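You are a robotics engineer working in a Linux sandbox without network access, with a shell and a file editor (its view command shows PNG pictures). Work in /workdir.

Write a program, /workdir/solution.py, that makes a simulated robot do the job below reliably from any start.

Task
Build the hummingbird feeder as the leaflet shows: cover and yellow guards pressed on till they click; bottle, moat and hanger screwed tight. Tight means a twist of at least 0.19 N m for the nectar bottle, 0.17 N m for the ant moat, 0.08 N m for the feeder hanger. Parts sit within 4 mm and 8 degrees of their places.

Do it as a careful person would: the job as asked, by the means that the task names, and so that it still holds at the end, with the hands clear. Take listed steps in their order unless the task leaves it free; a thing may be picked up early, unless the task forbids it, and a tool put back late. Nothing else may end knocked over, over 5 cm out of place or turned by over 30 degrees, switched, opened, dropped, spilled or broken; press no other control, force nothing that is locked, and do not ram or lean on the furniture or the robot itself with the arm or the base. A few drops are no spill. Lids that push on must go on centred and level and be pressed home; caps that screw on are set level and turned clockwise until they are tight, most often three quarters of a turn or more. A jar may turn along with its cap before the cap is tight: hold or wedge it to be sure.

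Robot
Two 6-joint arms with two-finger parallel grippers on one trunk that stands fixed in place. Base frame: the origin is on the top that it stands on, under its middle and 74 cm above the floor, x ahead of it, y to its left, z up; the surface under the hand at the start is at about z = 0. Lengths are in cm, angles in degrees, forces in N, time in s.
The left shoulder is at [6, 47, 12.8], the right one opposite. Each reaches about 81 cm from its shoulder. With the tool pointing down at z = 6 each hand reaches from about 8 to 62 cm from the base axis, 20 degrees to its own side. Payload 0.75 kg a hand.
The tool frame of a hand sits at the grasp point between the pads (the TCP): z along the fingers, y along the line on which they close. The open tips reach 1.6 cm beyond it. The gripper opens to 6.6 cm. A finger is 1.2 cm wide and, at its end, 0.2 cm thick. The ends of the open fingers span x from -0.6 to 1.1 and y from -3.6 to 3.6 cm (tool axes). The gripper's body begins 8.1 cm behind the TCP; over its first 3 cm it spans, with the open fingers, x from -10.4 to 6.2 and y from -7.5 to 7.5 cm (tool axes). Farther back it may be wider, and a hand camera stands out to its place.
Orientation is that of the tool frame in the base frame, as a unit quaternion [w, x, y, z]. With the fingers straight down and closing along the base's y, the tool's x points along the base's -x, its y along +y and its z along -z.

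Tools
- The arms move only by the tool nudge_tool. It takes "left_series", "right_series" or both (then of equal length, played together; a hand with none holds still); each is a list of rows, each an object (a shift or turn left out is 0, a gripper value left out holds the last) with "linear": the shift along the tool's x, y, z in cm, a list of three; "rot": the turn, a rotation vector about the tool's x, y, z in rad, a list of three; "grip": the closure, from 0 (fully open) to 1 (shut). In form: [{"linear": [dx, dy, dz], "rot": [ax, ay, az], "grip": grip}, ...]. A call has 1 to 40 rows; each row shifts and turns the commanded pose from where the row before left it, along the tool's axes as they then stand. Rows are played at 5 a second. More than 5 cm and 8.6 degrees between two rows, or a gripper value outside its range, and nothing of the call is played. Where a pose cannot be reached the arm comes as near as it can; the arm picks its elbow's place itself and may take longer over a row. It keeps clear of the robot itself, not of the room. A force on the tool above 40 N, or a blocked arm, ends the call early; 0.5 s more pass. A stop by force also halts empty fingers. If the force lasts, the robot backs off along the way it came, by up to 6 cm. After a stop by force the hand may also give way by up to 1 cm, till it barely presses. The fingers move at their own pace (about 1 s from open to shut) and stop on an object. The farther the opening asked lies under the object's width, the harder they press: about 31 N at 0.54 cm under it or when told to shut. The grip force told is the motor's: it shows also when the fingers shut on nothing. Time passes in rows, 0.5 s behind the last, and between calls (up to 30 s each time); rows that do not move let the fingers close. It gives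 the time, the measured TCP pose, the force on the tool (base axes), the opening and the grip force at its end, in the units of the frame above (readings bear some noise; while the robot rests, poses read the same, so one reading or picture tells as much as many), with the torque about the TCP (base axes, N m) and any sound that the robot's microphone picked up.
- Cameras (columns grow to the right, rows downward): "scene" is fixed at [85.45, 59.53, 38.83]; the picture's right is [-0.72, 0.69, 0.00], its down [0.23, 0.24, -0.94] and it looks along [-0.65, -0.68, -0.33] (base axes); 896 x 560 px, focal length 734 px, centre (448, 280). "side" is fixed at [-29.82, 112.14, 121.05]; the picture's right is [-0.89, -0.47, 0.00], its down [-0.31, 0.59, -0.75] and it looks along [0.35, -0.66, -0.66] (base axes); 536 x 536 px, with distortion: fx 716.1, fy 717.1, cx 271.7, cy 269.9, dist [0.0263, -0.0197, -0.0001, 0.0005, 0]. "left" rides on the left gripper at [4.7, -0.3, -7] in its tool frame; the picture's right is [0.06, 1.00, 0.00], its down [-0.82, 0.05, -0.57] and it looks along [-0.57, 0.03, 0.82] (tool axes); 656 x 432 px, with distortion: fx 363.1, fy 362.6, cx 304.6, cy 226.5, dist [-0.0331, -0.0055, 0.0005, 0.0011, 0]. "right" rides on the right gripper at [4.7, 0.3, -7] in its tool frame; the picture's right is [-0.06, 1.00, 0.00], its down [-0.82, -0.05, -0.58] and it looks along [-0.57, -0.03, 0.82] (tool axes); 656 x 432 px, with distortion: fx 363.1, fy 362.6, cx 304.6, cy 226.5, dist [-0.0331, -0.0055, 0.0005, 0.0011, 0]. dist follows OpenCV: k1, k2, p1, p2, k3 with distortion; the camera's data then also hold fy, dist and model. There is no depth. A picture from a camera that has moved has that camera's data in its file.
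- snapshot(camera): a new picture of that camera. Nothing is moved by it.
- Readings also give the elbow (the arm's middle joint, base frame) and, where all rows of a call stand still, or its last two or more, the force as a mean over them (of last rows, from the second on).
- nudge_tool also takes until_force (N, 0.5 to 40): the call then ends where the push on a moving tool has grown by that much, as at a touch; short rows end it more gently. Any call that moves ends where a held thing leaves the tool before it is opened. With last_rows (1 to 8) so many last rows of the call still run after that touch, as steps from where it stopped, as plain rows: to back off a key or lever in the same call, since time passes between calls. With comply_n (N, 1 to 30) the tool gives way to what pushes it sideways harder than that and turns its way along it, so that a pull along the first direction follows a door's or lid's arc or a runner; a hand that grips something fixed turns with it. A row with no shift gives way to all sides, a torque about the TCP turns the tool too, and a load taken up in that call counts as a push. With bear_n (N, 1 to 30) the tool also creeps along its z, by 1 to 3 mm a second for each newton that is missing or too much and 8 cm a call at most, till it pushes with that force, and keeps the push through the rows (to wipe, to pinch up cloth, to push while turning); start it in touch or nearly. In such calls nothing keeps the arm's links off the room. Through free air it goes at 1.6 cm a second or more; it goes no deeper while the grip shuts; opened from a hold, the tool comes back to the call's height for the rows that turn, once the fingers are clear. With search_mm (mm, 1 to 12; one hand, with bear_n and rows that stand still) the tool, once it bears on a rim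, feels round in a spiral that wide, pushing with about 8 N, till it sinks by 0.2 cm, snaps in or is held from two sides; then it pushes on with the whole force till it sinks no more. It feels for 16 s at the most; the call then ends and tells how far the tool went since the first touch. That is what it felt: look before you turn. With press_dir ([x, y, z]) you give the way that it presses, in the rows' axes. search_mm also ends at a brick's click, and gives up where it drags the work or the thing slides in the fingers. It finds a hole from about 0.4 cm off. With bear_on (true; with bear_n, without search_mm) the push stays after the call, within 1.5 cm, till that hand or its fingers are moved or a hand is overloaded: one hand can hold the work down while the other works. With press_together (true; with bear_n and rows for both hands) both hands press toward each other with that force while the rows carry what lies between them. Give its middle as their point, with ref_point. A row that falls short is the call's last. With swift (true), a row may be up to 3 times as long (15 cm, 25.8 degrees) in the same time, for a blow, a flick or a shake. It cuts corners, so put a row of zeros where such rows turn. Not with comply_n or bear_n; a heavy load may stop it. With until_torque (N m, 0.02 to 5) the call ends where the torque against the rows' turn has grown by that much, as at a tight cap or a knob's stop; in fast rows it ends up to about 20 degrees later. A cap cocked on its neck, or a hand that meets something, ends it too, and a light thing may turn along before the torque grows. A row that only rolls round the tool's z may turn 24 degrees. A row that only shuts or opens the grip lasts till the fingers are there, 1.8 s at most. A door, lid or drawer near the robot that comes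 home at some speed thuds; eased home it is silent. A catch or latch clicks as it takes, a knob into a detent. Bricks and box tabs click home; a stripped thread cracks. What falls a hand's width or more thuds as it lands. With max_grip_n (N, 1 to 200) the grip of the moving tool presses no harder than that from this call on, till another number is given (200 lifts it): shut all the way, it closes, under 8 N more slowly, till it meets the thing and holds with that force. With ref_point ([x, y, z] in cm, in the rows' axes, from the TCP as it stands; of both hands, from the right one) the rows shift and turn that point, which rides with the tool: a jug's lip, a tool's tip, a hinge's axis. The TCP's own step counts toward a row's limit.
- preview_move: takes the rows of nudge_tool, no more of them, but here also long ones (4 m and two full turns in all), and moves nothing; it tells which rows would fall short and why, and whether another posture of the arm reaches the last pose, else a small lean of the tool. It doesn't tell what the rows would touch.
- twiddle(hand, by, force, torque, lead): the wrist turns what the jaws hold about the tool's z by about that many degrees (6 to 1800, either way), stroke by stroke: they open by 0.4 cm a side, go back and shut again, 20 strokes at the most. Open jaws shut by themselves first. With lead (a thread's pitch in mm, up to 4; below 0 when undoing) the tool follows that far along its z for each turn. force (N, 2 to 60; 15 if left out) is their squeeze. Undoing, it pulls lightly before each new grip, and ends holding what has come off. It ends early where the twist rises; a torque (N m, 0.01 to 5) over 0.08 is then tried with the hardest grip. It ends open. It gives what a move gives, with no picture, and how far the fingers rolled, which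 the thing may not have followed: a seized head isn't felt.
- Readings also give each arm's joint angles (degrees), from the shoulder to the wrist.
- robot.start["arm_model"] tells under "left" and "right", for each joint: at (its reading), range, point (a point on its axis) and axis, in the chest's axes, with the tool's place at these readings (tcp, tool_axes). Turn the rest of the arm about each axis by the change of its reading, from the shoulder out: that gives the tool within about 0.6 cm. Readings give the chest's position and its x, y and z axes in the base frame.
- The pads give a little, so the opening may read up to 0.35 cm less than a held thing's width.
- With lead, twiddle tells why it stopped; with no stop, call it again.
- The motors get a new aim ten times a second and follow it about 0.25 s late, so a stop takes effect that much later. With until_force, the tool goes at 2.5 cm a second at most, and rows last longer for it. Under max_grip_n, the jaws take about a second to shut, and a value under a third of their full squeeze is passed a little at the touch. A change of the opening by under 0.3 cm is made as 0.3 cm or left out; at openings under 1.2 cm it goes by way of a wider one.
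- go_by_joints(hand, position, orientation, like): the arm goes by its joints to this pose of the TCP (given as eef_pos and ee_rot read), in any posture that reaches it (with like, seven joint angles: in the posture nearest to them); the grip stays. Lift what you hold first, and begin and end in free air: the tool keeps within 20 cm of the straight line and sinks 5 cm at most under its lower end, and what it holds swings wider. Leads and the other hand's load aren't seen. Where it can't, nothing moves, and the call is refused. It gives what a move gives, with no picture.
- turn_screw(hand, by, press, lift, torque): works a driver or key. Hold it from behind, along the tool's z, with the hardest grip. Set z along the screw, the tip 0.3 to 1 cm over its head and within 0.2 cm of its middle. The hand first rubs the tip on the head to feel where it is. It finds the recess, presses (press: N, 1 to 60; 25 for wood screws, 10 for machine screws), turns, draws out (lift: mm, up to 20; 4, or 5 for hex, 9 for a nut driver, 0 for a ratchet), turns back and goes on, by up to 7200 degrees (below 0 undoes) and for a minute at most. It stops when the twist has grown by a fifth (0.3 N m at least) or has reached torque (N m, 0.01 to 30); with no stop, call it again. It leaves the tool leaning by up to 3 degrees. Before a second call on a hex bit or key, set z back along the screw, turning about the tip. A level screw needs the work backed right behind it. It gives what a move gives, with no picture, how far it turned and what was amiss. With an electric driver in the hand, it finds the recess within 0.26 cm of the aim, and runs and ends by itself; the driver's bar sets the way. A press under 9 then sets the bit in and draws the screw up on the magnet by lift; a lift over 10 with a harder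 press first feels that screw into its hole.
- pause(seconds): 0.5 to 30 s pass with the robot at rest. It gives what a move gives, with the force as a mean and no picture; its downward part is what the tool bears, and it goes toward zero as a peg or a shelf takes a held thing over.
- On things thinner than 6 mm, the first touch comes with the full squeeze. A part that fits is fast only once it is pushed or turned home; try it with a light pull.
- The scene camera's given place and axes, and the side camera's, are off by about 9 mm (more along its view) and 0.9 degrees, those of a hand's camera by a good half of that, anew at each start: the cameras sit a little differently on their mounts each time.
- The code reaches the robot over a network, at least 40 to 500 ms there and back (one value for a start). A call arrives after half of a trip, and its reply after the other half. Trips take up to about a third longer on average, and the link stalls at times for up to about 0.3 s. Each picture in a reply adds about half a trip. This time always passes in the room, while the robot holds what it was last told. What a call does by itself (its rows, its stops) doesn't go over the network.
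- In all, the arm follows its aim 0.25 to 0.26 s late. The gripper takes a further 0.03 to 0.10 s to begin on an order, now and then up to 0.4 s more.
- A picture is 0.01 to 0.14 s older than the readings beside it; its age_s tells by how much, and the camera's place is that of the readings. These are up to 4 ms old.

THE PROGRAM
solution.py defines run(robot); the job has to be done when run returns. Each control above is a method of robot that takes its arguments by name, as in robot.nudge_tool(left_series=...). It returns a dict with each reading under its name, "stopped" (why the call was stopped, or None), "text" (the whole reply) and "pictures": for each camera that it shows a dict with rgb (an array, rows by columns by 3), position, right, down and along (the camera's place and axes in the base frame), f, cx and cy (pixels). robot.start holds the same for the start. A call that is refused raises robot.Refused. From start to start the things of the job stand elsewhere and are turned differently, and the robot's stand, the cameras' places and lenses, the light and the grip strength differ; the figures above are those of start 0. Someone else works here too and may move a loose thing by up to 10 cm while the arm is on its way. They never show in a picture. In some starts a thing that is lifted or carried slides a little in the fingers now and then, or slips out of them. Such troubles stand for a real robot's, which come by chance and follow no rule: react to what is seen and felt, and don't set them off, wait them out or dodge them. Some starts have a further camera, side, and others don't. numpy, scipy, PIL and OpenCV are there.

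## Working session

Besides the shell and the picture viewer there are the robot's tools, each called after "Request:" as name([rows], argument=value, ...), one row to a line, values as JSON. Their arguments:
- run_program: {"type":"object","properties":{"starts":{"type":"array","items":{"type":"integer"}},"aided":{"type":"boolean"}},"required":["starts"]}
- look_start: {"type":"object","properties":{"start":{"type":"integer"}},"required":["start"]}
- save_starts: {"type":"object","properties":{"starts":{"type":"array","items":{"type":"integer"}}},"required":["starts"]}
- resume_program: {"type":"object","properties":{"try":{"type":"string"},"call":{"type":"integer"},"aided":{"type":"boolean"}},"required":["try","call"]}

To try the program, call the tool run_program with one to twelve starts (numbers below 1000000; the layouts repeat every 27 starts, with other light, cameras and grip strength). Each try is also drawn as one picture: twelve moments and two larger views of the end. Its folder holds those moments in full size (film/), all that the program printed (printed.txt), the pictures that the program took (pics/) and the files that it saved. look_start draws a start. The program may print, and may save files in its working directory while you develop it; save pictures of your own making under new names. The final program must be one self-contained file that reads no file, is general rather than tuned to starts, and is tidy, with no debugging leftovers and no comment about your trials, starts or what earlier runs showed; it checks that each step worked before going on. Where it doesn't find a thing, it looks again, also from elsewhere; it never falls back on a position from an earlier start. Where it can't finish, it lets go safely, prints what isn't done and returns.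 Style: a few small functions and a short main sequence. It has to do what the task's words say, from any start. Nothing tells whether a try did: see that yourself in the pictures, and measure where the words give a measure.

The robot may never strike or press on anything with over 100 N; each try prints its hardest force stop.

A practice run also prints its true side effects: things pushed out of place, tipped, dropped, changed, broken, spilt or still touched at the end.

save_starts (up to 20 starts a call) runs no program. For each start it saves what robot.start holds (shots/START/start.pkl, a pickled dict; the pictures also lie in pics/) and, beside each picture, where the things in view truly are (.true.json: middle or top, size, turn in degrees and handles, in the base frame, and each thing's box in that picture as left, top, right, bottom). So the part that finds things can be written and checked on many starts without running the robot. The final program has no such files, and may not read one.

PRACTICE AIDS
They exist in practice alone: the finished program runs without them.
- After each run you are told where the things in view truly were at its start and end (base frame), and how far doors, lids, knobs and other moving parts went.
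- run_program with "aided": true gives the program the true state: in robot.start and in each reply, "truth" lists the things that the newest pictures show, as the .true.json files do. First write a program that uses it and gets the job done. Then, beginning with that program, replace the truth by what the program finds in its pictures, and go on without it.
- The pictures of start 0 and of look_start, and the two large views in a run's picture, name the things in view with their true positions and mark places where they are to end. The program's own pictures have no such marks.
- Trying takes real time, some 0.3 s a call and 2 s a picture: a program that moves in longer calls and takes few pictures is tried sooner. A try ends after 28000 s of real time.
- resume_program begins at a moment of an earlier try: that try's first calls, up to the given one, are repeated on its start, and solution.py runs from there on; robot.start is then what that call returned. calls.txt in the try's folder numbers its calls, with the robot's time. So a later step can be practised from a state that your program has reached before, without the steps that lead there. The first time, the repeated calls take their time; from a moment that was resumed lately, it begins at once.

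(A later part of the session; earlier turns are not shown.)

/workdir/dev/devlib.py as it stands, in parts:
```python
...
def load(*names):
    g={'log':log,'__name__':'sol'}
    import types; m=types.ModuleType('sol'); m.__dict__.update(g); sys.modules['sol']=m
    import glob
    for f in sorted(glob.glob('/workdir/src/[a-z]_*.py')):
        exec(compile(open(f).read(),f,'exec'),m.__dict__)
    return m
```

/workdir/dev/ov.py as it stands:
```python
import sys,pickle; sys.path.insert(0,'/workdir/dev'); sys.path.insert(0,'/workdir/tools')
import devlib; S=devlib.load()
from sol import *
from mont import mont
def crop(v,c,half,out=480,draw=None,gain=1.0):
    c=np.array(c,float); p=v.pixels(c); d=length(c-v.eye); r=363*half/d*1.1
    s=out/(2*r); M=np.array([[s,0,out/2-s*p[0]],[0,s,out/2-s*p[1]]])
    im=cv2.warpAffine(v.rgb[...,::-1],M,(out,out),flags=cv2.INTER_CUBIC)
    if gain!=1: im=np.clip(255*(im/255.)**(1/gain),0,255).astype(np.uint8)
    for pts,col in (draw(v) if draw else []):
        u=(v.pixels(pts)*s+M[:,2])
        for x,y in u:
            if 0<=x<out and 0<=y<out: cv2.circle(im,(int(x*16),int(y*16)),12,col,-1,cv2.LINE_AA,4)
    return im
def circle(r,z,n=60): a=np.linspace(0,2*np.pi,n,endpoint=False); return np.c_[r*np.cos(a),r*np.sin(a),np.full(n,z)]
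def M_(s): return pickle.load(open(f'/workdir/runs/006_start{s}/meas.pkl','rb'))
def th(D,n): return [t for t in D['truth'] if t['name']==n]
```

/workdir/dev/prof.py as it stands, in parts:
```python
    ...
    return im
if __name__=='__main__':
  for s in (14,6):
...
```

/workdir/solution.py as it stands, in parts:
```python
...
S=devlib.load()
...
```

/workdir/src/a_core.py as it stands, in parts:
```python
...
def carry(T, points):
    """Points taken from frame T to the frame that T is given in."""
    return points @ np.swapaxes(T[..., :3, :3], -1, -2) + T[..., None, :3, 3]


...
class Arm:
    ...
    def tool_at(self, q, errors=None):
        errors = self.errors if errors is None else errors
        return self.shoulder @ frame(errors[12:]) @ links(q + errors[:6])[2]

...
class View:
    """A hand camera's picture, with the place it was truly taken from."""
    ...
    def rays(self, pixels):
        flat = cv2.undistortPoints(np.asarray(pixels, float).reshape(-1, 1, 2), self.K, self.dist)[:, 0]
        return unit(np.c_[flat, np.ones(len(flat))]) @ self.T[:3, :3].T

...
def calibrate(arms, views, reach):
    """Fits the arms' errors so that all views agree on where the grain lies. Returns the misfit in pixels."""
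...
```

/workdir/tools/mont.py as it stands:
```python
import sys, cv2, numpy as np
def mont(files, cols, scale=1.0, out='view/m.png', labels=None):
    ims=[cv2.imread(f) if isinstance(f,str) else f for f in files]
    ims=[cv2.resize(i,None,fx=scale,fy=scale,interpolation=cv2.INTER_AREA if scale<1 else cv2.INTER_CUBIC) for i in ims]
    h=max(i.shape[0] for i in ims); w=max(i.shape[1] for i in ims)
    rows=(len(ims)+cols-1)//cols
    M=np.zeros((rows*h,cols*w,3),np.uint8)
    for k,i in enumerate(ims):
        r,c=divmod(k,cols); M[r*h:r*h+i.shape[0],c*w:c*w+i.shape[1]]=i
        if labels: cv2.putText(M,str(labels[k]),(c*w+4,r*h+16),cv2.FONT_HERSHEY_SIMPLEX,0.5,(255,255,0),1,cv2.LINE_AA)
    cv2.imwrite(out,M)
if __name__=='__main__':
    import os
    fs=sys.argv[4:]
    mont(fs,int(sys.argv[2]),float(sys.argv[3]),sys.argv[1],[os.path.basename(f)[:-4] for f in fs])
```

View /workdir/view/m.png

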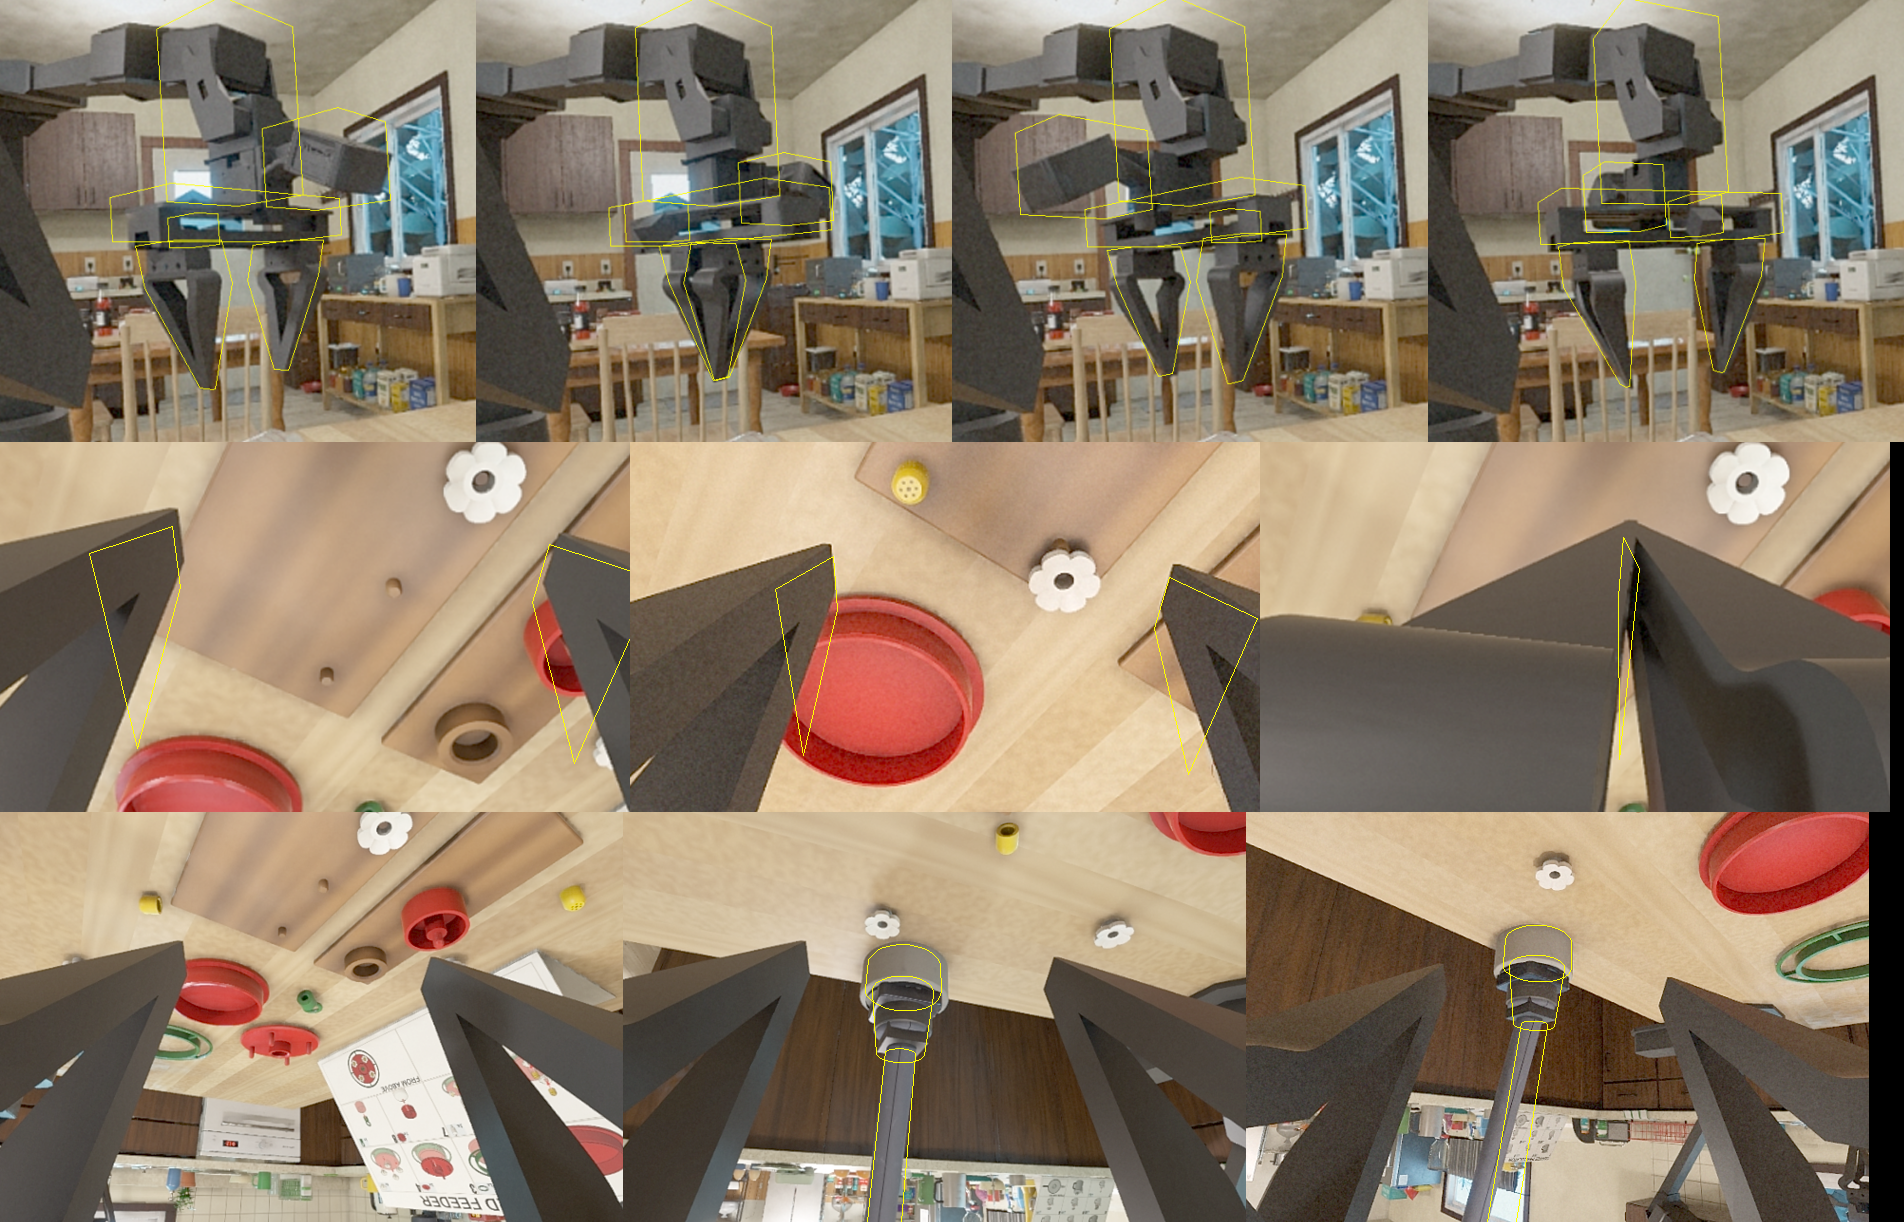

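```bash
cd /workdir/dev; cat > tips.py <<'EOF'
from ov import *
import time
def tipsof(vs):
    g=np.array([cv2.cvtColor(v.rgb,cv2.COLOR_RGB2GRAY) for v in vs]); g=np.percentile(g,70,axis=0).astype(np.float32)
    g=cv2.resize(g,None,fx=4,fy=4,interpolation=cv2.INTER_CUBIC); m=g<0.55*np.median(g[:400])
    out=[]
    for s,sl in((1,slice(0,4*290)),(-1,slice(4*290,None))):
        mm=np.zeros_like(m); mm[4*110:4*260,sl]=m[4*110:4*260,sl]; y,x=np.nonzero(mm)
        a=np.argmax(s*x*.7-y); b=np.argmax(s*x+0.05*y); out+=[(x[a],y[a]),(x[b],y[b])]
    return (np.array(out)+.5)/4-.5
def report(name,vs):
    v=vs[0]; u=tipsof(vs); T=v.arm.tool_at(v.q); Ti=inv(T); e=carry(Ti,v.eye[None])[0]; r=v.rays(u)@Ti[:3,:3].T
    P=e+r*((1.6-e[2])/r[:,2])[:,None]
    print(name,P[:,:2].ravel(),'mid',P[:,:2].mean(0),'eye',e)
if __name__=='__main__':
  for s in (14,6):
    D=M_(s)
    for a in D['arms']: report(f'{s} {a.name[0]}',[v for v in D['views'] if v.arm is a])
  for s in (0,5,10):
    D=pickle.load(open(f'../runs/005_start{s}/calib.pkl','rb'))
    class R: start=D['start']
    arms=[Arm(R,'left'),Arm(R,'right')]; vs=[]
    for e in D['log'][::2]:
        a=arms[e['h']=='right']; a.reading=e['r']; vs.append(View(e['pic'],a))
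    S.ERROR_SPREAD[8]=1.2
    t=time.time(); calibrate(arms,vs,5); 
    for a in arms: report(f'{s} {a.name[0]}',[v for v in vs if v.arm is a])
EOF
python3 tips.py | grep -v '^ \[\|^calib'
```

```text
14 l [ 0.93 -3.17 -0.07 -3.17  0.84  3.42 -0.17  3.41] mid [0.38 0.12] eye [ 4.36 -0.55 -6.92]
14 r [ 0.98 -3.28 -0.04 -3.3   0.93  3.31 -0.07  3.3 ] mid [0.45 0.01] eye [ 4.34  0.15 -6.42]
6 l [ 0.91 -3.34 -0.06 -3.32  0.95  3.22 -0.04  3.23] mid [ 0.44 -0.05] eye [ 5.22 -0.87 -7.58]
6 r [ 0.77 -3.43 -0.23 -3.4   0.86  3.27 -0.15  3.25] mid [ 0.31 -0.08] eye [ 5.67 -0.09 -7.96]
0 l [ 0.92 -3.33 -0.05 -3.32  0.91  3.29 -0.1   3.3 ] mid [ 0.42 -0.02] eye [ 5.57  0.27 -7.58]
0 r [ 0.78 -3.43 -0.22 -3.44  0.88  3.24 -0.09  3.23] mid [ 0.34 -0.1 ] eye [ 4.5   0.38 -6.89]
5 l [ 0.76 -3.4  -0.22 -3.39  0.76  3.26 -0.26  3.27] mid [ 0.26 -0.07] eye [ 4.48 -0.25 -6.73]
5 r [ 0.73 -3.3  -0.28 -3.32  0.71  3.37 -0.29  3.34] mid [0.22 0.02] eye [ 4.71  0.43 -7.44]
10 l [ 0.94 -3.15 -0.03 -3.13  0.89  3.45 -0.11  3.46] mid [0.42 0.16] eye [ 4.51 -0.37 -7.28]
10 r [ 0.94 -3.28 -0.05 -3.3   0.9   3.41 -0.11  3.39] mid [0.42 0.06] eye [ 5.04  0.85 -8.16]
```

```bash
cd /workdir; ls -la . src dev tools runs; cat src/a_core.py
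```

```text
.:
total 44
drwxr-xr-x 10 agent agent 4096 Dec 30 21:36 .
drwxr-xr-x 22 root  root  4096 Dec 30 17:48 ..
drwxr-xr-x  3 agent agent 4096 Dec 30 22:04 dev
drwxr-xr-x  2 agent agent 4096 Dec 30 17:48 pics
drwxr-xr-x  9 agent agent 4096 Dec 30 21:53 runs
drwxr-xr-x 31 agent agent 4096 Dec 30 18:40 shots
-rw-r--r--  1 agent agent 3350 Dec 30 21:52 solution.py
drwxr-xr-x  2 agent agent 4096 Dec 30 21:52 src
drwxr-xr-x  3 agent agent 4096 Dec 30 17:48 start0
drwxr-xr-x  2 agent agent 4096 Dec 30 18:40 tools
drwxr-xr-x  2 agent agent 4096 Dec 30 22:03 view

dev:
total 7420
drwxr-xr-x  3 agent agent    4096 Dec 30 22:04 .
drwxr-xr-x 10 agent agent    4096 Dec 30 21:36 ..
-rw-r--r--  1 agent agent     336 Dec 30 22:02 C14.pkl
-rw-r--r--  1 agent agent     336 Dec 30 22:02 C6.pkl
drwxr-xr-x  2 agent agent    4096 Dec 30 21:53 __pycache__
-rw-r--r--  1 agent agent    1571 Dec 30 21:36 devlib.py
-rw-r--r--  1 agent agent    2806 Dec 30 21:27 fit1.py
-rw-r--r--  1 agent agent     986 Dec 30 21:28 fit2.py
-rw-r--r--  1 agent agent    3245 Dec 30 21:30 fit3.py
-rw-r--r--  1 agent agent    1976 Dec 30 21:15 kin.py
-rw-r--r--  1 agent agent     974 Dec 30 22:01 ov.py
-rw-r--r--  1 agent agent    2746 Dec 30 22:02 prof.py
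-rw-r--r--  1 agent agent 2574589 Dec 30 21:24 s0.pkl
-rw-r--r--  1 agent agent 2528971 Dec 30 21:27 s10.pkl
-rw-r--r--  1 agent agent 2420976 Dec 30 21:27 s5.pkl
-rw-r--r--  1 agent agent    2330 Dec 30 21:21 sfm.py
-rw-r--r--  1 agent agent    4613 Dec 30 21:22 sfm2.py
-rw-r--r--  1 agent agent    1327 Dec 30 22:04 tips.py

runs:
total 36
drwxr-xr-x  9 agent agent 4096 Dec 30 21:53 .
drwxr-xr-x 10 agent agent 4096 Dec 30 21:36 ..
drwxr-xr-x  3 agent agent 4096 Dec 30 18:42 003_start7
drwxr-xr-x  4 agent agent 4096 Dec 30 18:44 004_start0
drwxr-xr-x  4 agent agent 4096 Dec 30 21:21 005_start0
drwxr-xr-x  4 agent agent 4096 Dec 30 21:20 005_start10
drwxr-xr-x  4 agent agent 4096 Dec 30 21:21 005_start5
drwxr-xr-x  4 agent agent 4096 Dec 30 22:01 006_start14
drwxr-xr-x  4 agent agent 4096 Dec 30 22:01 006_start6

src:
total 24
drwxr-xr-x  2 agent agent  4096 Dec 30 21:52 .
drwxr-xr-x 10 agent agent  4096 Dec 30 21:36 ..
-rw-r--r--  1 agent agent 15931 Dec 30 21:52 a_core.py

tools:
total 12
drwxr-xr-x  2 agent agent 4096 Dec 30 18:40 .
drwxr-xr-x 10 agent agent 4096 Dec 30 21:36 ..
-rw-r--r--  1 agent agent  828 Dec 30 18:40 mont.py
import cv2
import numpy as np
from scipy.optimize import least_squares
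from scipy.spatial.transform import Rotation

cv2.setNumThreads(1)
X, Y, Z = np.eye(3)


class Trouble(Exception):
    """A step did not work out."""


# ---------------------------------------------------------------- frames (4 x 4, cm, degrees)

def turn(axis, degrees):
    """Frame(s) turned about an axis through the origin."""
    return spin(np.multiply.outer(degrees, axis))


def spin(vector):
    """Frame(s) turned by a rotation vector."""
    vector = np.asarray(vector, float)
    T = np.zeros(vector.shape[:-1] + (4, 4))
    T[..., :3, :3] = Rotation.from_rotvec(vector.reshape(-1, 3), degrees=True).as_matrix().reshape(vector.shape + (3,))
    T[..., 3, 3] = 1
    return T


def shift(vector):
    vector = np.asarray(vector, float)
    T = np.zeros(vector.shape[:-1] + (4, 4)) + np.eye(4)
    T[..., :3, 3] = vector
    return T


def frame(six):
    """Frame from a shift and a rotation vector."""
    return shift(six[..., :3]) @ spin(six[..., 3:])


def six_of(T):
    return np.r_[T[:3, 3], Rotation.from_matrix(T[:3, :3]).as_rotvec(degrees=True)]


def inv(T):
    return np.linalg.inv(T)


def carry(T, points):
    """Points taken from frame T to the frame that T is given in."""
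    return points @ np.swapaxes(T[..., :3, :3], -1, -2) + T[..., None, :3, 3]


def blend(A, B, parts):
    """Frames on the straight way from A to B."""
    parts = np.asarray(parts, float)[:, None]
    return shift(parts * (B[:3, 3] - A[:3, 3])) @ A @ spin(parts * six_of(inv(A) @ B)[3:])


def length(v):
    return np.linalg.norm(v, axis=-1)


def unit(v):
    return v / length(v)[..., None]


def wrap(angle, period=360.0):
    return (angle + period / 2) % period - period / 2


def azimuth(v):
    return np.degrees(np.arctan2(v[..., 1], v[..., 0]))


def tilt_of(T):
    """Angle between a frame's z and the vertical."""
    return np.degrees(np.arccos(np.clip(T[..., 2, 2], -1, 1)))


TOOL_DOWN = turn(Y, 180)


# ---------------------------------------------------------------- arms

UPPER_ARM, FOREARM, HAND = np.array([6.0, 0.0, 30.0]), 30.0, 20.0
JOINTS = [0, 1, 3, 4, 5, 6]
FULL_GAP = 6.6


def links(q):
    """Elbow, wrist and tool frames, from the shoulder, at joint angles q."""
    q = np.moveaxis(q, -1, 0)
    elbow = turn(Z, q[0]) @ turn(Y, q[1]) @ shift(UPPER_ARM) @ turn(Y, q[2])
    wrist = elbow @ shift(FOREARM * Z) @ turn(Z, q[3]) @ turn(Y, q[4])
    return elbow, wrist, wrist @ turn(Z, q[5]) @ shift(HAND * Z)


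def angles_for(T):
    """Joint angles for tool frame(s) T, given from the shoulder; NaN out of reach."""
    w = T[..., :3, 3] - HAND * T[..., :3, 2]
    upper, rake = length(UPPER_ARM), np.arctan2(UPPER_ARM[0], UPPER_ARM[2])
    cos_bend = (length(w) ** 2 - upper ** 2 - FOREARM ** 2) / (2 * upper * FOREARM)
    bend = np.arccos(np.clip(cos_bend, -1, 1))
    lift = np.arctan2(length(w[..., :2]), w[..., 2]) - np.arctan2(FOREARM * np.sin(bend), upper + FOREARM * np.cos(bend))
    M = turn(Y, -np.degrees(lift + bend)) @ turn(Z, -azimuth(w)) @ T
    side = np.where(M[..., 0, 2] < 0, -1, 1)
    q = np.stack([np.arctan2(w[..., 1], w[..., 0]), lift - rake, bend + rake,
                  np.arctan2(side * M[..., 1, 2], side * M[..., 0, 2]), side * np.arccos(np.clip(M[..., 2, 2], -1, 1)),
                  np.arctan2(side * M[..., 2, 1], -side * M[..., 2, 0])], -1)
    return np.where(np.abs(cos_bend)[..., None] < 1, np.degrees(q), np.nan)


def sag_and_friction(q):
    """Degrees by which each soft joint sinks under the arm's weight, and lags by its friction."""
    elbow, wrist, tool = links(q)
    out = turn(Z, q[..., 0])[..., :3, 0]
    hand = tool[..., :3, 3] - 11 * tool[..., :3, 2] - 0.8 * tool[..., :3, 0]
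    e, w, h = [(p * out).sum(-1) for p in (elbow[..., :3, 3], wrist[..., :3, 3], hand)]
    at_elbow = 0.037 * (w - e) + 0.083 * (h - e)
    at_shoulder = at_elbow + 0.196 * e
    at_wrist = 0.083 * np.cross(hand - wrist[..., :3, 3], wrist[..., :3, 1])[..., 2]
    none = np.zeros_like(e)
    torque = np.stack([none, at_shoulder, at_elbow, none, at_wrist, none], -1)
    return torque * [0, 0.16, 0.16, 0, 0.5, 0], [0.2, 0.12, 0.12, 0.15, 0.17, 0.3] + 0.08 * np.abs(torque)


class Arm:
    """One arm. Its frames are true ones: readings and commands pass through its calibration."""

    def __init__(self, robot, name):
        self.robot, self.name, self.reading = robot, name, robot.start
        model = robot.start["arm_model"][name]
        self.side = 1 if name == "left" else -1
        self.signs = np.array([-self.side, 1, 1, -self.side, 1, -self.side])
        self.limits = np.array(model["range"])[JOINTS]
        self.shoulder = shift(np.add(model["point"][1], robot.start["chest position"]))
        self.errors = np.zeros(18)      # joint offsets, camera mount, shoulder place
        self.command = None             # the commanded frame, while it is known
        self.trim = np.zeros(6)         # learnt addition to the joint commands

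    def read(self, key):
        return np.array(self.reading[f"{self.name}_{key}"], float)

    def call(self, tool, **arguments):
        self.reading = getattr(self.robot, tool)(**arguments)
        return self.reading

    def joints(self):
        return self.read("joint angles")[JOINTS] * self.signs

    def tool_at(self, q, errors=None):
        errors = self.errors if errors is None else errors
        return self.shoulder @ frame(errors[12:]) @ links(q + errors[:6])[2]

    def correction(self, q, errors=None):
        """What takes a frame read at joint angles q to the true one."""
        return self.tool_at(q, errors) @ inv(self.shoulder @ links(q)[2])

    def pose(self):
        T = shift(self.read("eef_pos"))
        T[:3, :3] = Rotation.from_quat(np.roll(self.read("ee_rot"), -1)).as_matrix()
        return self.correction(self.joints()) @ T

    def solve(self, T, margin=3.0):
        """Joint readings that put the tool at frame(s) T; NaN where there are none."""
        q = angles_for(inv(self.shoulder @ frame(self.errors[12:])) @ T) - self.errors[:6]
        q[..., 5] = wrap(q[..., 5])
        fits = (q > self.limits[:, 0] + margin) & (q < self.limits[:, 1] - margin)
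        return np.where(fits.all(-1, keepdims=True) & (q[..., 2:3] > 25), q, np.nan)

    def aim(self, q, heading):
        """The command that brings the joints to q while they move by `heading`."""
        sag, friction = sag_and_friction(q)
        return self.shoulder @ links(q - sag + friction * np.tanh(heading / 0.05) + self.trim)[2]

    def swing(self, q):
        """Goes through free air by the joints."""
        self.trim = np.zeros(6)
        goal = self.aim(q, q - self.joints())
        quat = np.roll(Rotation.from_matrix(goal[:3, :3]).as_quat(), 1)
        self.call("go_by_joints", hand=self.name, position=goal[:3, 3].tolist(), orientation=quat.tolist(),
                  like=np.insert(q * self.signs, 2, 0).tolist())
        self.command = goal

    def play(self, rows, **options):
        return self.call("nudge_tool", **{self.name + "_series": rows}, **options)

    def follow(self, qs, **options):
        """Plays one row for each set of joint angles."""
        now = self.solve(self.pose(), margin=0)
        heading = np.diff(np.vstack([now, qs]), axis=0)
        aims = self.aim(qs, heading)
        steps = [six_of(inv(a) @ b) for a, b in zip([self.command, *aims], aims)]
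        self.play([{"linear": s[:3].tolist(), "rot": np.radians(s[3:]).tolist()} for s in steps], **options)
        self.command = aims[-1]

    def line(self, T, pace=2.0, **options):
        """Moves the tool straight to frame T, by `pace` cm a row."""
        here = self.pose()
        way = six_of(inv(here) @ T)
        count = int(np.clip(np.ceil(max(length(way[:3]) / pace, length(way[3:]) / 6)), 1, 38))
        qs = self.solve(blend(here, T, np.arange(1, count + 1) / count), margin=0)
        if np.isnan(qs).any():
            raise Trouble(f"the {self.name} arm cannot reach that far")
        self.follow(qs, **options)

    def look(self):
        return View(self.robot.snapshot(camera=self.name)["pictures"][self.name], self)

    def leaning(self, point, lean=0.0, yaw=0.0, bank=0.0):
        """The tool pointing down at a point, leaning away from the shoulder; mirrored between the arms."""
        out = azimuth(np.asarray(point) - self.shoulder[:3, 3])
        return (shift(point) @ turn(Z, out) @ turn(Y, -lean) @ turn(X, self.side * bank)
                @ turn(Z, self.side * yaw) @ TOOL_DOWN)


# ---------------------------------------------------------------- pictures

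class View:
    """A hand camera's picture, with the place it was truly taken from."""

    def __init__(self, picture, arm):
        self.arm, self.q, self.rgb = arm, arm.joints(), picture["rgb"]
        self.K = np.array([[picture["f"], 0, picture["cx"]], [0, picture.get("fy", picture["f"]), picture["cy"]], [0, 0, 1]])
        self.dist = np.array(picture.get("dist", np.zeros(5)), float)
        self.told = shift(picture["position"])
        self.told[:3, :3] = Rotation.from_matrix(np.c_[picture["right"], picture["down"], picture["along"]]).as_matrix()
        self.locate()

    def place(self, errors):
        return self.arm.correction(self.q, errors) @ self.told @ frame(errors[6:12])

    def locate(self):
        self.T = self.place(self.arm.errors)
        self.eye = self.T[:3, 3]

    def pixels(self, points):
        c = (points - self.eye) @ self.T[:3, :3]
        x, y = c[..., 0] / np.maximum(c[..., 2], 1e-3), c[..., 1] / np.maximum(c[..., 2], 1e-3)
        r2 = np.minimum(x * x + y * y, 2.0)
        k1, k2, p1, p2, k3 = self.dist
        gain = 1 + r2 * (k1 + r2 * (k2 + r2 * k3))
        xy = np.clip(x * y, -1, 1)
        u = x * gain + 2 * p1 * xy + p2 * (r2 + 2 * np.minimum(x * x, 2))
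        v = y * gain + 2 * p2 * xy + p1 * (r2 + 2 * np.minimum(y * y, 2))
        return np.stack([self.K[0, 0] * u + self.K[0, 2], self.K[1, 1] * v + self.K[1, 2]], -1).clip(-5e3, 5e3)

    def rays(self, pixels):
        flat = cv2.undistortPoints(np.asarray(pixels, float).reshape(-1, 1, 2), self.K, self.dist)[:, 0]
        return unit(np.c_[flat, np.ones(len(flat))]) @ self.T[:3, :3].T

    def sample(self, image, points):
        """An image's values where a 2D array of points is seen."""
        return cv2.remap(image, self.pixels(points).astype(np.float32), None, cv2.INTER_LINEAR)

    def wood(self):
        rgb = cv2.GaussianBlur(self.rgb, (0, 0), 1.0).astype(np.float32) + 1
        a, b = np.log(rgb[..., 0] / rgb[..., 1]), np.log(rgb[..., 1] / rgb[..., 2])
        mask = (rgb[..., 1] > 45) & (a > 0.05) & (a < 0.42) & (b > 0.18) & (b < 0.85)
        return cv2.erode(mask.astype(np.uint8), np.ones((7, 7), np.uint8))


def table_grid(corner, size, step, height=0.0):
    x, y = np.meshgrid(corner[0] + step * np.arange(size[0]), corner[1] + step * np.arange(size[1]), indexing="ij")
    return np.stack([x, y, np.full(x.shape, height)], -1).astype(np.float32)


# ---------------------------------------------------------------- calibration on the table's grain

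ERROR_SPREAD = np.array([2, 1, 1, 3, 2, 3, .5, .5, .5, .5, .5, .5, .2, .2, .2, .4, .4, .1])


def grain_spots(view, step=0.1, half=9):
    """Specks of the wood grain: their places on the table, their looks, and their rays in the camera."""
    corner = view.eye[:2] + 10 * view.T[:2, 2] - 25
    grid = table_grid(corner, (500, 500), step)
    grey = view.sample(np.log(cv2.cvtColor(view.rgb, cv2.COLOR_RGB2GRAY).astype(np.float32) + 8), grid)
    mask = view.sample(view.wood(), grid).astype(np.float32) * (length(grid - view.eye) ** 2 < 65 * view.eye[2])
    mask = mask.astype(np.float32)

    def smooth(sigma):
        return cv2.GaussianBlur(grey * mask, (0, 0), sigma) / (cv2.GaussianBlur(mask, (0, 0), sigma) + 1e-4)

    grain = (smooth(1.0) - smooth(4.0)) * mask
    soft = cv2.GaussianBlur(grain, (0, 0), 1.0)
    xx, yy, xy = [cv2.Sobel(soft, -1, *order) for order in ((2, 0), (0, 2), (1, 1))]
    peak = xx * yy - xy * xy
    found = (peak == cv2.dilate(peak, np.ones((5, 5)))) & (peak > np.maximum(0.13 * (xx + yy) ** 2, 1e-5))
    found &= (cv2.blur(mask, (2 * half + 1,) * 2) > 0.9) & (cv2.erode(mask, np.ones((9, 9))) > 0)
    i, j = np.nonzero(found[half:-half, half:-half]) + np.array([[half], [half]])
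    around = np.arange(-half, half + 1, 2)
    looks = (grain - cv2.blur(grain, (21, 1)))[i[:, None, None] + around[:, None], j[:, None, None] + around]
    looks = looks.reshape(len(i), len(around) ** 2)
    finer = [0.5 * (a - b) / (a + b - 2 * peak[i, j] - 1e-12)
             for a, b in ((peak[i - 1, j], peak[i + 1, j]), (peak[i, j - 1], peak[i, j + 1]))]
    spots = grid[i, j] + step * np.c_[finer[0], finer[1], np.zeros(len(i))]
    return spots[:, :2], unit(looks - looks.mean(1, keepdims=True)), (spots - view.eye) @ view.T[:3, :3]


def same_spots(a, b, reach):
    """Rays to the specks that two views share."""
    if min(len(a[0]), len(b[0])) < 12:
        return None
    likeness = np.where(length(a[0][:, None] - b[0]) < reach, a[1] @ b[1].T, -1)
    j = likeness.argmax(1)
    i = np.flatnonzero((likeness.max(1) > 0.6) & (likeness.argmax(0)[j] == np.arange(len(j))))
    if len(i) < 12:
        return None
    agree = cv2.findHomography(a[0][i], b[0][j[i]], cv2.RANSAC, 0.15)[1]
    i = i[agree.ravel() > 0] if agree is not None else i[:0]
    if len(i) < 12:
        return None
    i = i[np.linspace(0, len(i) - 1, min(len(i), 80)).astype(int)]
    return a[2][i], b[2][j[i]]


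def calibrate(arms, views, reach):
    """Fits the arms' errors so that all views agree on where the grain lies. Returns the misfit in pixels."""
    spots = [grain_spots(view) for view in views]
    pairs = [(m, n, same_spots(spots[m], spots[n], reach)) for m in range(len(views)) for n in range(m)]
    pairs = [pair for pair in pairs if pair[2]]
    if len(pairs) < len(views):
        return np.inf
    first, second = [np.concatenate([[pair[k]] * len(pair[2][0]) for pair in pairs]) for k in (0, 1)]
    rays_a, rays_b = [np.vstack([pair[2][k] for pair in pairs]) for k in (0, 1)]
    spread = np.tile(ERROR_SPREAD, 2)

    def misfit(x):
        T = np.array([view.place(x.reshape(2, -1)[arms.index(view.arm)]) for view in views])
        ray = np.einsum("nij,nj->ni", T[first, :3, :3], rays_a)
        spot = T[first, :3, 3] - ray * (T[first, 2, 3] / ray[:, 2])[:, None]
        seen = np.einsum("nji,nj->ni", T[second, :3, :3], spot - T[second, :3, 3])
        return views[0].K[0, 0] * (seen[:, :2] / seen[:, 2:] - rays_b[:, :2] / rays_b[:, 2:])

    def residuals(x):
        off = misfit(x)
        return np.r_[(off / (1 + length(off)[:, None] ** 2) ** 0.25).ravel(), x / spread]

    x = least_squares(residuals, np.concatenate([arm.errors for arm in arms]), x_scale=spread, max_nfev=15).x
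    for arm, errors in zip(arms, x.reshape(2, -1)):
        arm.errors = errors
    for view in views:
        view.locate()
    log('calib', len(pairs), len(first), np.median(length(misfit(x))), x.reshape(2, -1))  # DEV
    return np.median(length(misfit(x)))


# Where the left hand looks round, and the right one in mirror image: x, y, z, lean, yaw, bank.
TOUR = [(25, 41, 19, -28, -25, 0), (39, 37, 19, -8, 10, 0), (39, 20, 19, -5, 20, 0), (32, 8, 19, 5, 35, 0),
        (24, 4, 19, 10, -70, 0), (15, 19, 20, -15, -15, 0), (23, 24, 19, -22, 15, 15), (27, 16, 19, 0, 110, -20),
        (33, 8, 19, 35, 160, 0), (28, 22, 19, 10, -130, 15), (27, 30, 19, -5, -60, -20)]
PARK = (24, 46, 24)


def park(arm):
    arm.swing(arm.solve(arm.leaning(np.multiply(PARK, (1, arm.side, 1)))))


def look_round(arms):
    views = []
    park(arms[1])
    for arm in arms:
        for x, y, z, *angles in TOUR:
            arm.swing(arm.solve(arm.leaning((x, arm.side * y, z), *angles)))
            arm.call("pause", seconds=0.5)
            views.append(arm.look())
        park(arm)
    return views
```

```bash
cd /workdir; cat solution.py; cat dev/devlib.py dev/ov.py tools/mont.py; cat shots/0/*.true.json | head -150; ls shots/0 shots/0/pics
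```

```text
import sys; sys.path.insert(0,'/workdir/dev')
import devlib, pickle, time, numpy as np
from devlib import log
S=devlib.load()
from sol import *
def run(robot):
    robot=devlib.Rec(robot); truth=robot.start['truth']
    arms=[Arm(robot,'left'),Arm(robot,'right')]; L,R=arms
    views=look_round(arms); t=time.time()
    calibrate(arms,views,5.0); calibrate(arms,views,0.8); log('t',time.time()-t,robot.n)
    shots={}
    def dump(): pickle.dump(dict(arms=arms,views=views,shots=shots,truth=truth),open('meas.pkl','wb'))
    dump()
    def err(a,T): return six_of(inv(T)@a.pose())
    # fine moves
    a=R; T0=a.leaning((30,-12,14)); a.swing(a.solve(T0)); log('swing',err(a,T0)); a.call('pause',seconds=1); log('pause',err(a,T0),a.read('ft_force'))
    for d in [(0,0,0),(0,0,0),(0,0,-3),(0,0,-3),(.2,0,-3),(.2,0,-3),(.2,.2,-3),(.2,.2,-3),(0,0,-3),(0,0,-3),(0,0,-5),(0,0,0),(.1,0,0),(.1,-.1,0),(0,0,0)]:
        T=shift(d)@T0; a.line(T,pace=0.5); e1=err(a,T); f=a.read('ft_force'); a.call('pause',seconds=0.7); log(d,e1,err(a,T)[:3],f,a.read('moment'))
    park(R)
    def th(n): return [t for t in truth if t['name']==n]
    def close(name,c,dist,specs):
        c=np.array(c,float); a=L if c[1]>0 else R; out=[]
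        for lean,yaw in specs:
            T=a.leaning(c,0,yaw)@turn(Y,lean)
            cam=np.array([4.7,0,-7]); al=np.array([-.42,0,.907])
            T=T@shift(-(cam+al*dist)); q=a.solve(T)
            if np.isnan(q).any() or T[2,3]<5.5: log('skip',name,lean,yaw,T[2,3]); continue
            up=shift((0,0,max(0,19-T[2,3])))@T
            if np.isnan(a.solve(up)).any(): log('skip2',name); continue
            try:
                a.swing(a.solve(up)); a.line(T,pace=3); a.call('pause',seconds=0.5); out.append(a.look()); a.line(up,pace=4)
            except Exception as e: log('fail',name,e)
        shots[name]=out; park(a)
    sp=[(25,0),(-10,0),(-35,0),(-35,60),(-35,-60)]
    close('basin',th('feeder basin')[0]['centre'],20,sp)
    close('cover',th('feeder cover')[0]['centre'],19,sp)
    close('ring',th('perch ring')[0]['centre'],21,sp)
    close('moat',th('ant moat')[0]['centre'],14,sp)
    close('hanger',th('feeder hanger')[0]['centre'],15,sp+[(-30,120),(-30,-120)])
    close('bottle',th('nectar bottle')[0]['centre'],20,sp)
    close('flower',min(th('plastic flower'),key=lambda t:abs(t['centre'][0]-25)+abs(t['centre'][1]-20))['centre'],15,sp)
    g=sorted(th('bee guard'),key=lambda t:abs(t['centre'][0]-25)+abs(t['centre'][1]-20)-t['tilt'])
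    close('guard',g[0]['centre'],15,sp); close('guard2',g[1]['centre'],15,sp)
    dump()
    # the left hand seen by the right camera
    out=[]
    TR=R.leaning((17,-17,22),55,0); R.swing(R.solve(TR))
    for yaw in (0,90,-90,160):
        for grip in (0,1):
            T=L.leaning((24,14,17),0,yaw); L.swing(L.solve(T)); L.play([{'grip':grip}]); L.call('pause',seconds=0.5); R.reading=L.reading
            out.append((L.pose(),L.read('finger_gap'),R.look(),L.look()))
    L.play([{'grip':0}]); park(R)
    shots['hand']=out; out=[]
    for T in (L.leaning((22,18,19),30,0)@turn(Z,0), shift((24,20,20))@turn(Z,-140)@turn(Y,-40)@TOOL_DOWN, shift((26,6,20))@turn(Z,-165)@turn(Y,-30)@TOOL_DOWN):
        q=L.solve(T)
        if np.isnan(q).any(): log('nopole'); continue
        L.swing(q); L.call('pause',seconds=0.5); out.append(L.look())
    shots['pole']=out; dump()
import numpy as np, pickle, os, time, sys
np.set_printoptions(precision=2,suppress=True,linewidth=220)
_T0=time.time()
LOGFILE=[None]
def log(*a):
    s=' '.join((f'{x:.2f}' if isinstance(x,(float,np.floating)) else str(x)) for x in a)
    if LOGFILE[0]: open(LOGFILE[0],'a').write(s+'\n')
    else: print(s)
class Rec:
    """wraps the robot: logs every call; can be pickled without the robot"""
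    def __init__(s,robot): s._r=robot; s.start=robot.start; s.Refused=robot.Refused; s.n=0; s.truth=robot.start.get('truth'); LOGFILE[0]=os.path.abspath('log.txt')
    def __getstate__(s): return {}
    def __setstate__(s,d): pass
    def __getattr__(s,k):
        if k.startswith('_'): raise AttributeError(k)
        f=getattr(s._r,k)
        def g(**a):
            try: r=f(**a)
            except s._r.Refused as e:
                log('   REFUSED',k,e); raise
            s.n+=1; s.truth=r.get('truth') or s.truth
            extra=[l for l in r['text'].split('\n') if not l.startswith(('left','right','chest','time_s','taken'))]
            open('calls_full.txt','a').write(f'--- {s.n} {k} {str(a)[:600]}\n{r["text"]}\n')
            if extra and k!='snapshot' or r['stopped']: log(f'   [{s.n} {k}]',r['stopped'] or '','|',' | '.join(extra))
            return r
        return g
def load(*names):
    g={'log':log,'__name__':'sol'}
    import types; m=types.ModuleType('sol'); m.__dict__.update(g); sys.modules['sol']=m
    import glob
    for f in sorted(glob.glob('/workdir/src/[a-z]_*.py')):
        exec(compile(open(f).read(),f,'exec'),m.__dict__)
    return m
import sys,pickle; sys.path.insert(0,'/workdir/dev'); sys.path.insert(0,'/workdir/tools')
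import devlib; S=devlib.load()
from sol import *
from mont import mont
def crop(v,c,half,out=480,draw=None,gain=1.0):
    c=np.array(c,float); p=v.pixels(c); d=length(c-v.eye); r=363*half/d*1.1
    s=out/(2*r); M=np.array([[s,0,out/2-s*p[0]],[0,s,out/2-s*p[1]]])
    im=cv2.warpAffine(v.rgb[...,::-1],M,(out,out),flags=cv2.INTER_CUBIC)
    if gain!=1: im=np.clip(255*(im/255.)**(1/gain),0,255).astype(np.uint8)
    for pts,col in (draw(v) if draw else []):
        u=(v.pixels(pts)*s+M[:,2])
        for x,y in u:
            if 0<=x<out and 0<=y<out: cv2.circle(im,(int(x*16),int(y*16)),12,col,-1,cv2.LINE_AA,4)
    return im
def circle(r,z,n=60): a=np.linspace(0,2*np.pi,n,endpoint=False); return np.c_[r*np.cos(a),r*np.sin(a),np.full(n,z)]
def M_(s): return pickle.load(open(f'/workdir/runs/006_start{s}/meas.pkl','rb'))
def th(D,n): return [t for t in D['truth'] if t['name']==n]
import sys, cv2, numpy as np
def mont(files, cols, scale=1.0, out='view/m.png', labels=None):
    ims=[cv2.imread(f) if isinstance(f,str) else f for f in files]
    ims=[cv2.resize(i,None,fx=scale,fy=scale,interpolation=cv2.INTER_AREA if scale<1 else cv2.INTER_CUBIC) for i in ims]
    h=max(i.shape[0] for i in ims); w=max(i.shape[1] for i in ims)
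    rows=(len(ims)+cols-1)//cols
    M=np.zeros((rows*h,cols*w,3),np.uint8)
    for k,i in enumerate(ims):
        r,c=divmod(k,cols); M[r*h:r*h+i.shape[0],c*w:c*w+i.shape[1]]=i
        if labels: cv2.putText(M,str(labels[k]),(c*w+4,r*h+16),cv2.FONT_HERSHEY_SIMPLEX,0.5,(255,255,0),1,cv2.LINE_AA)
    cv2.imwrite(out,M)
if __name__=='__main__':
    import os
    fs=sys.argv[4:]
    mont(fs,int(sys.argv[2]),float(sys.argv[3]),sys.argv[1],[os.path.basename(f)[:-4] for f in fs])
shots/0:
pics
start.pkl

shots/0/pics:
000_left.json
000_left.png
000_left.true.json
000_right.json
000_right.png
000_right.true.json
000_scene.json
000_scene.png
000_scene.true.json
000_side.json
000_side.png
000_side.true.jsoncat: 'shots/0/*.true.json': No such file or directory
```

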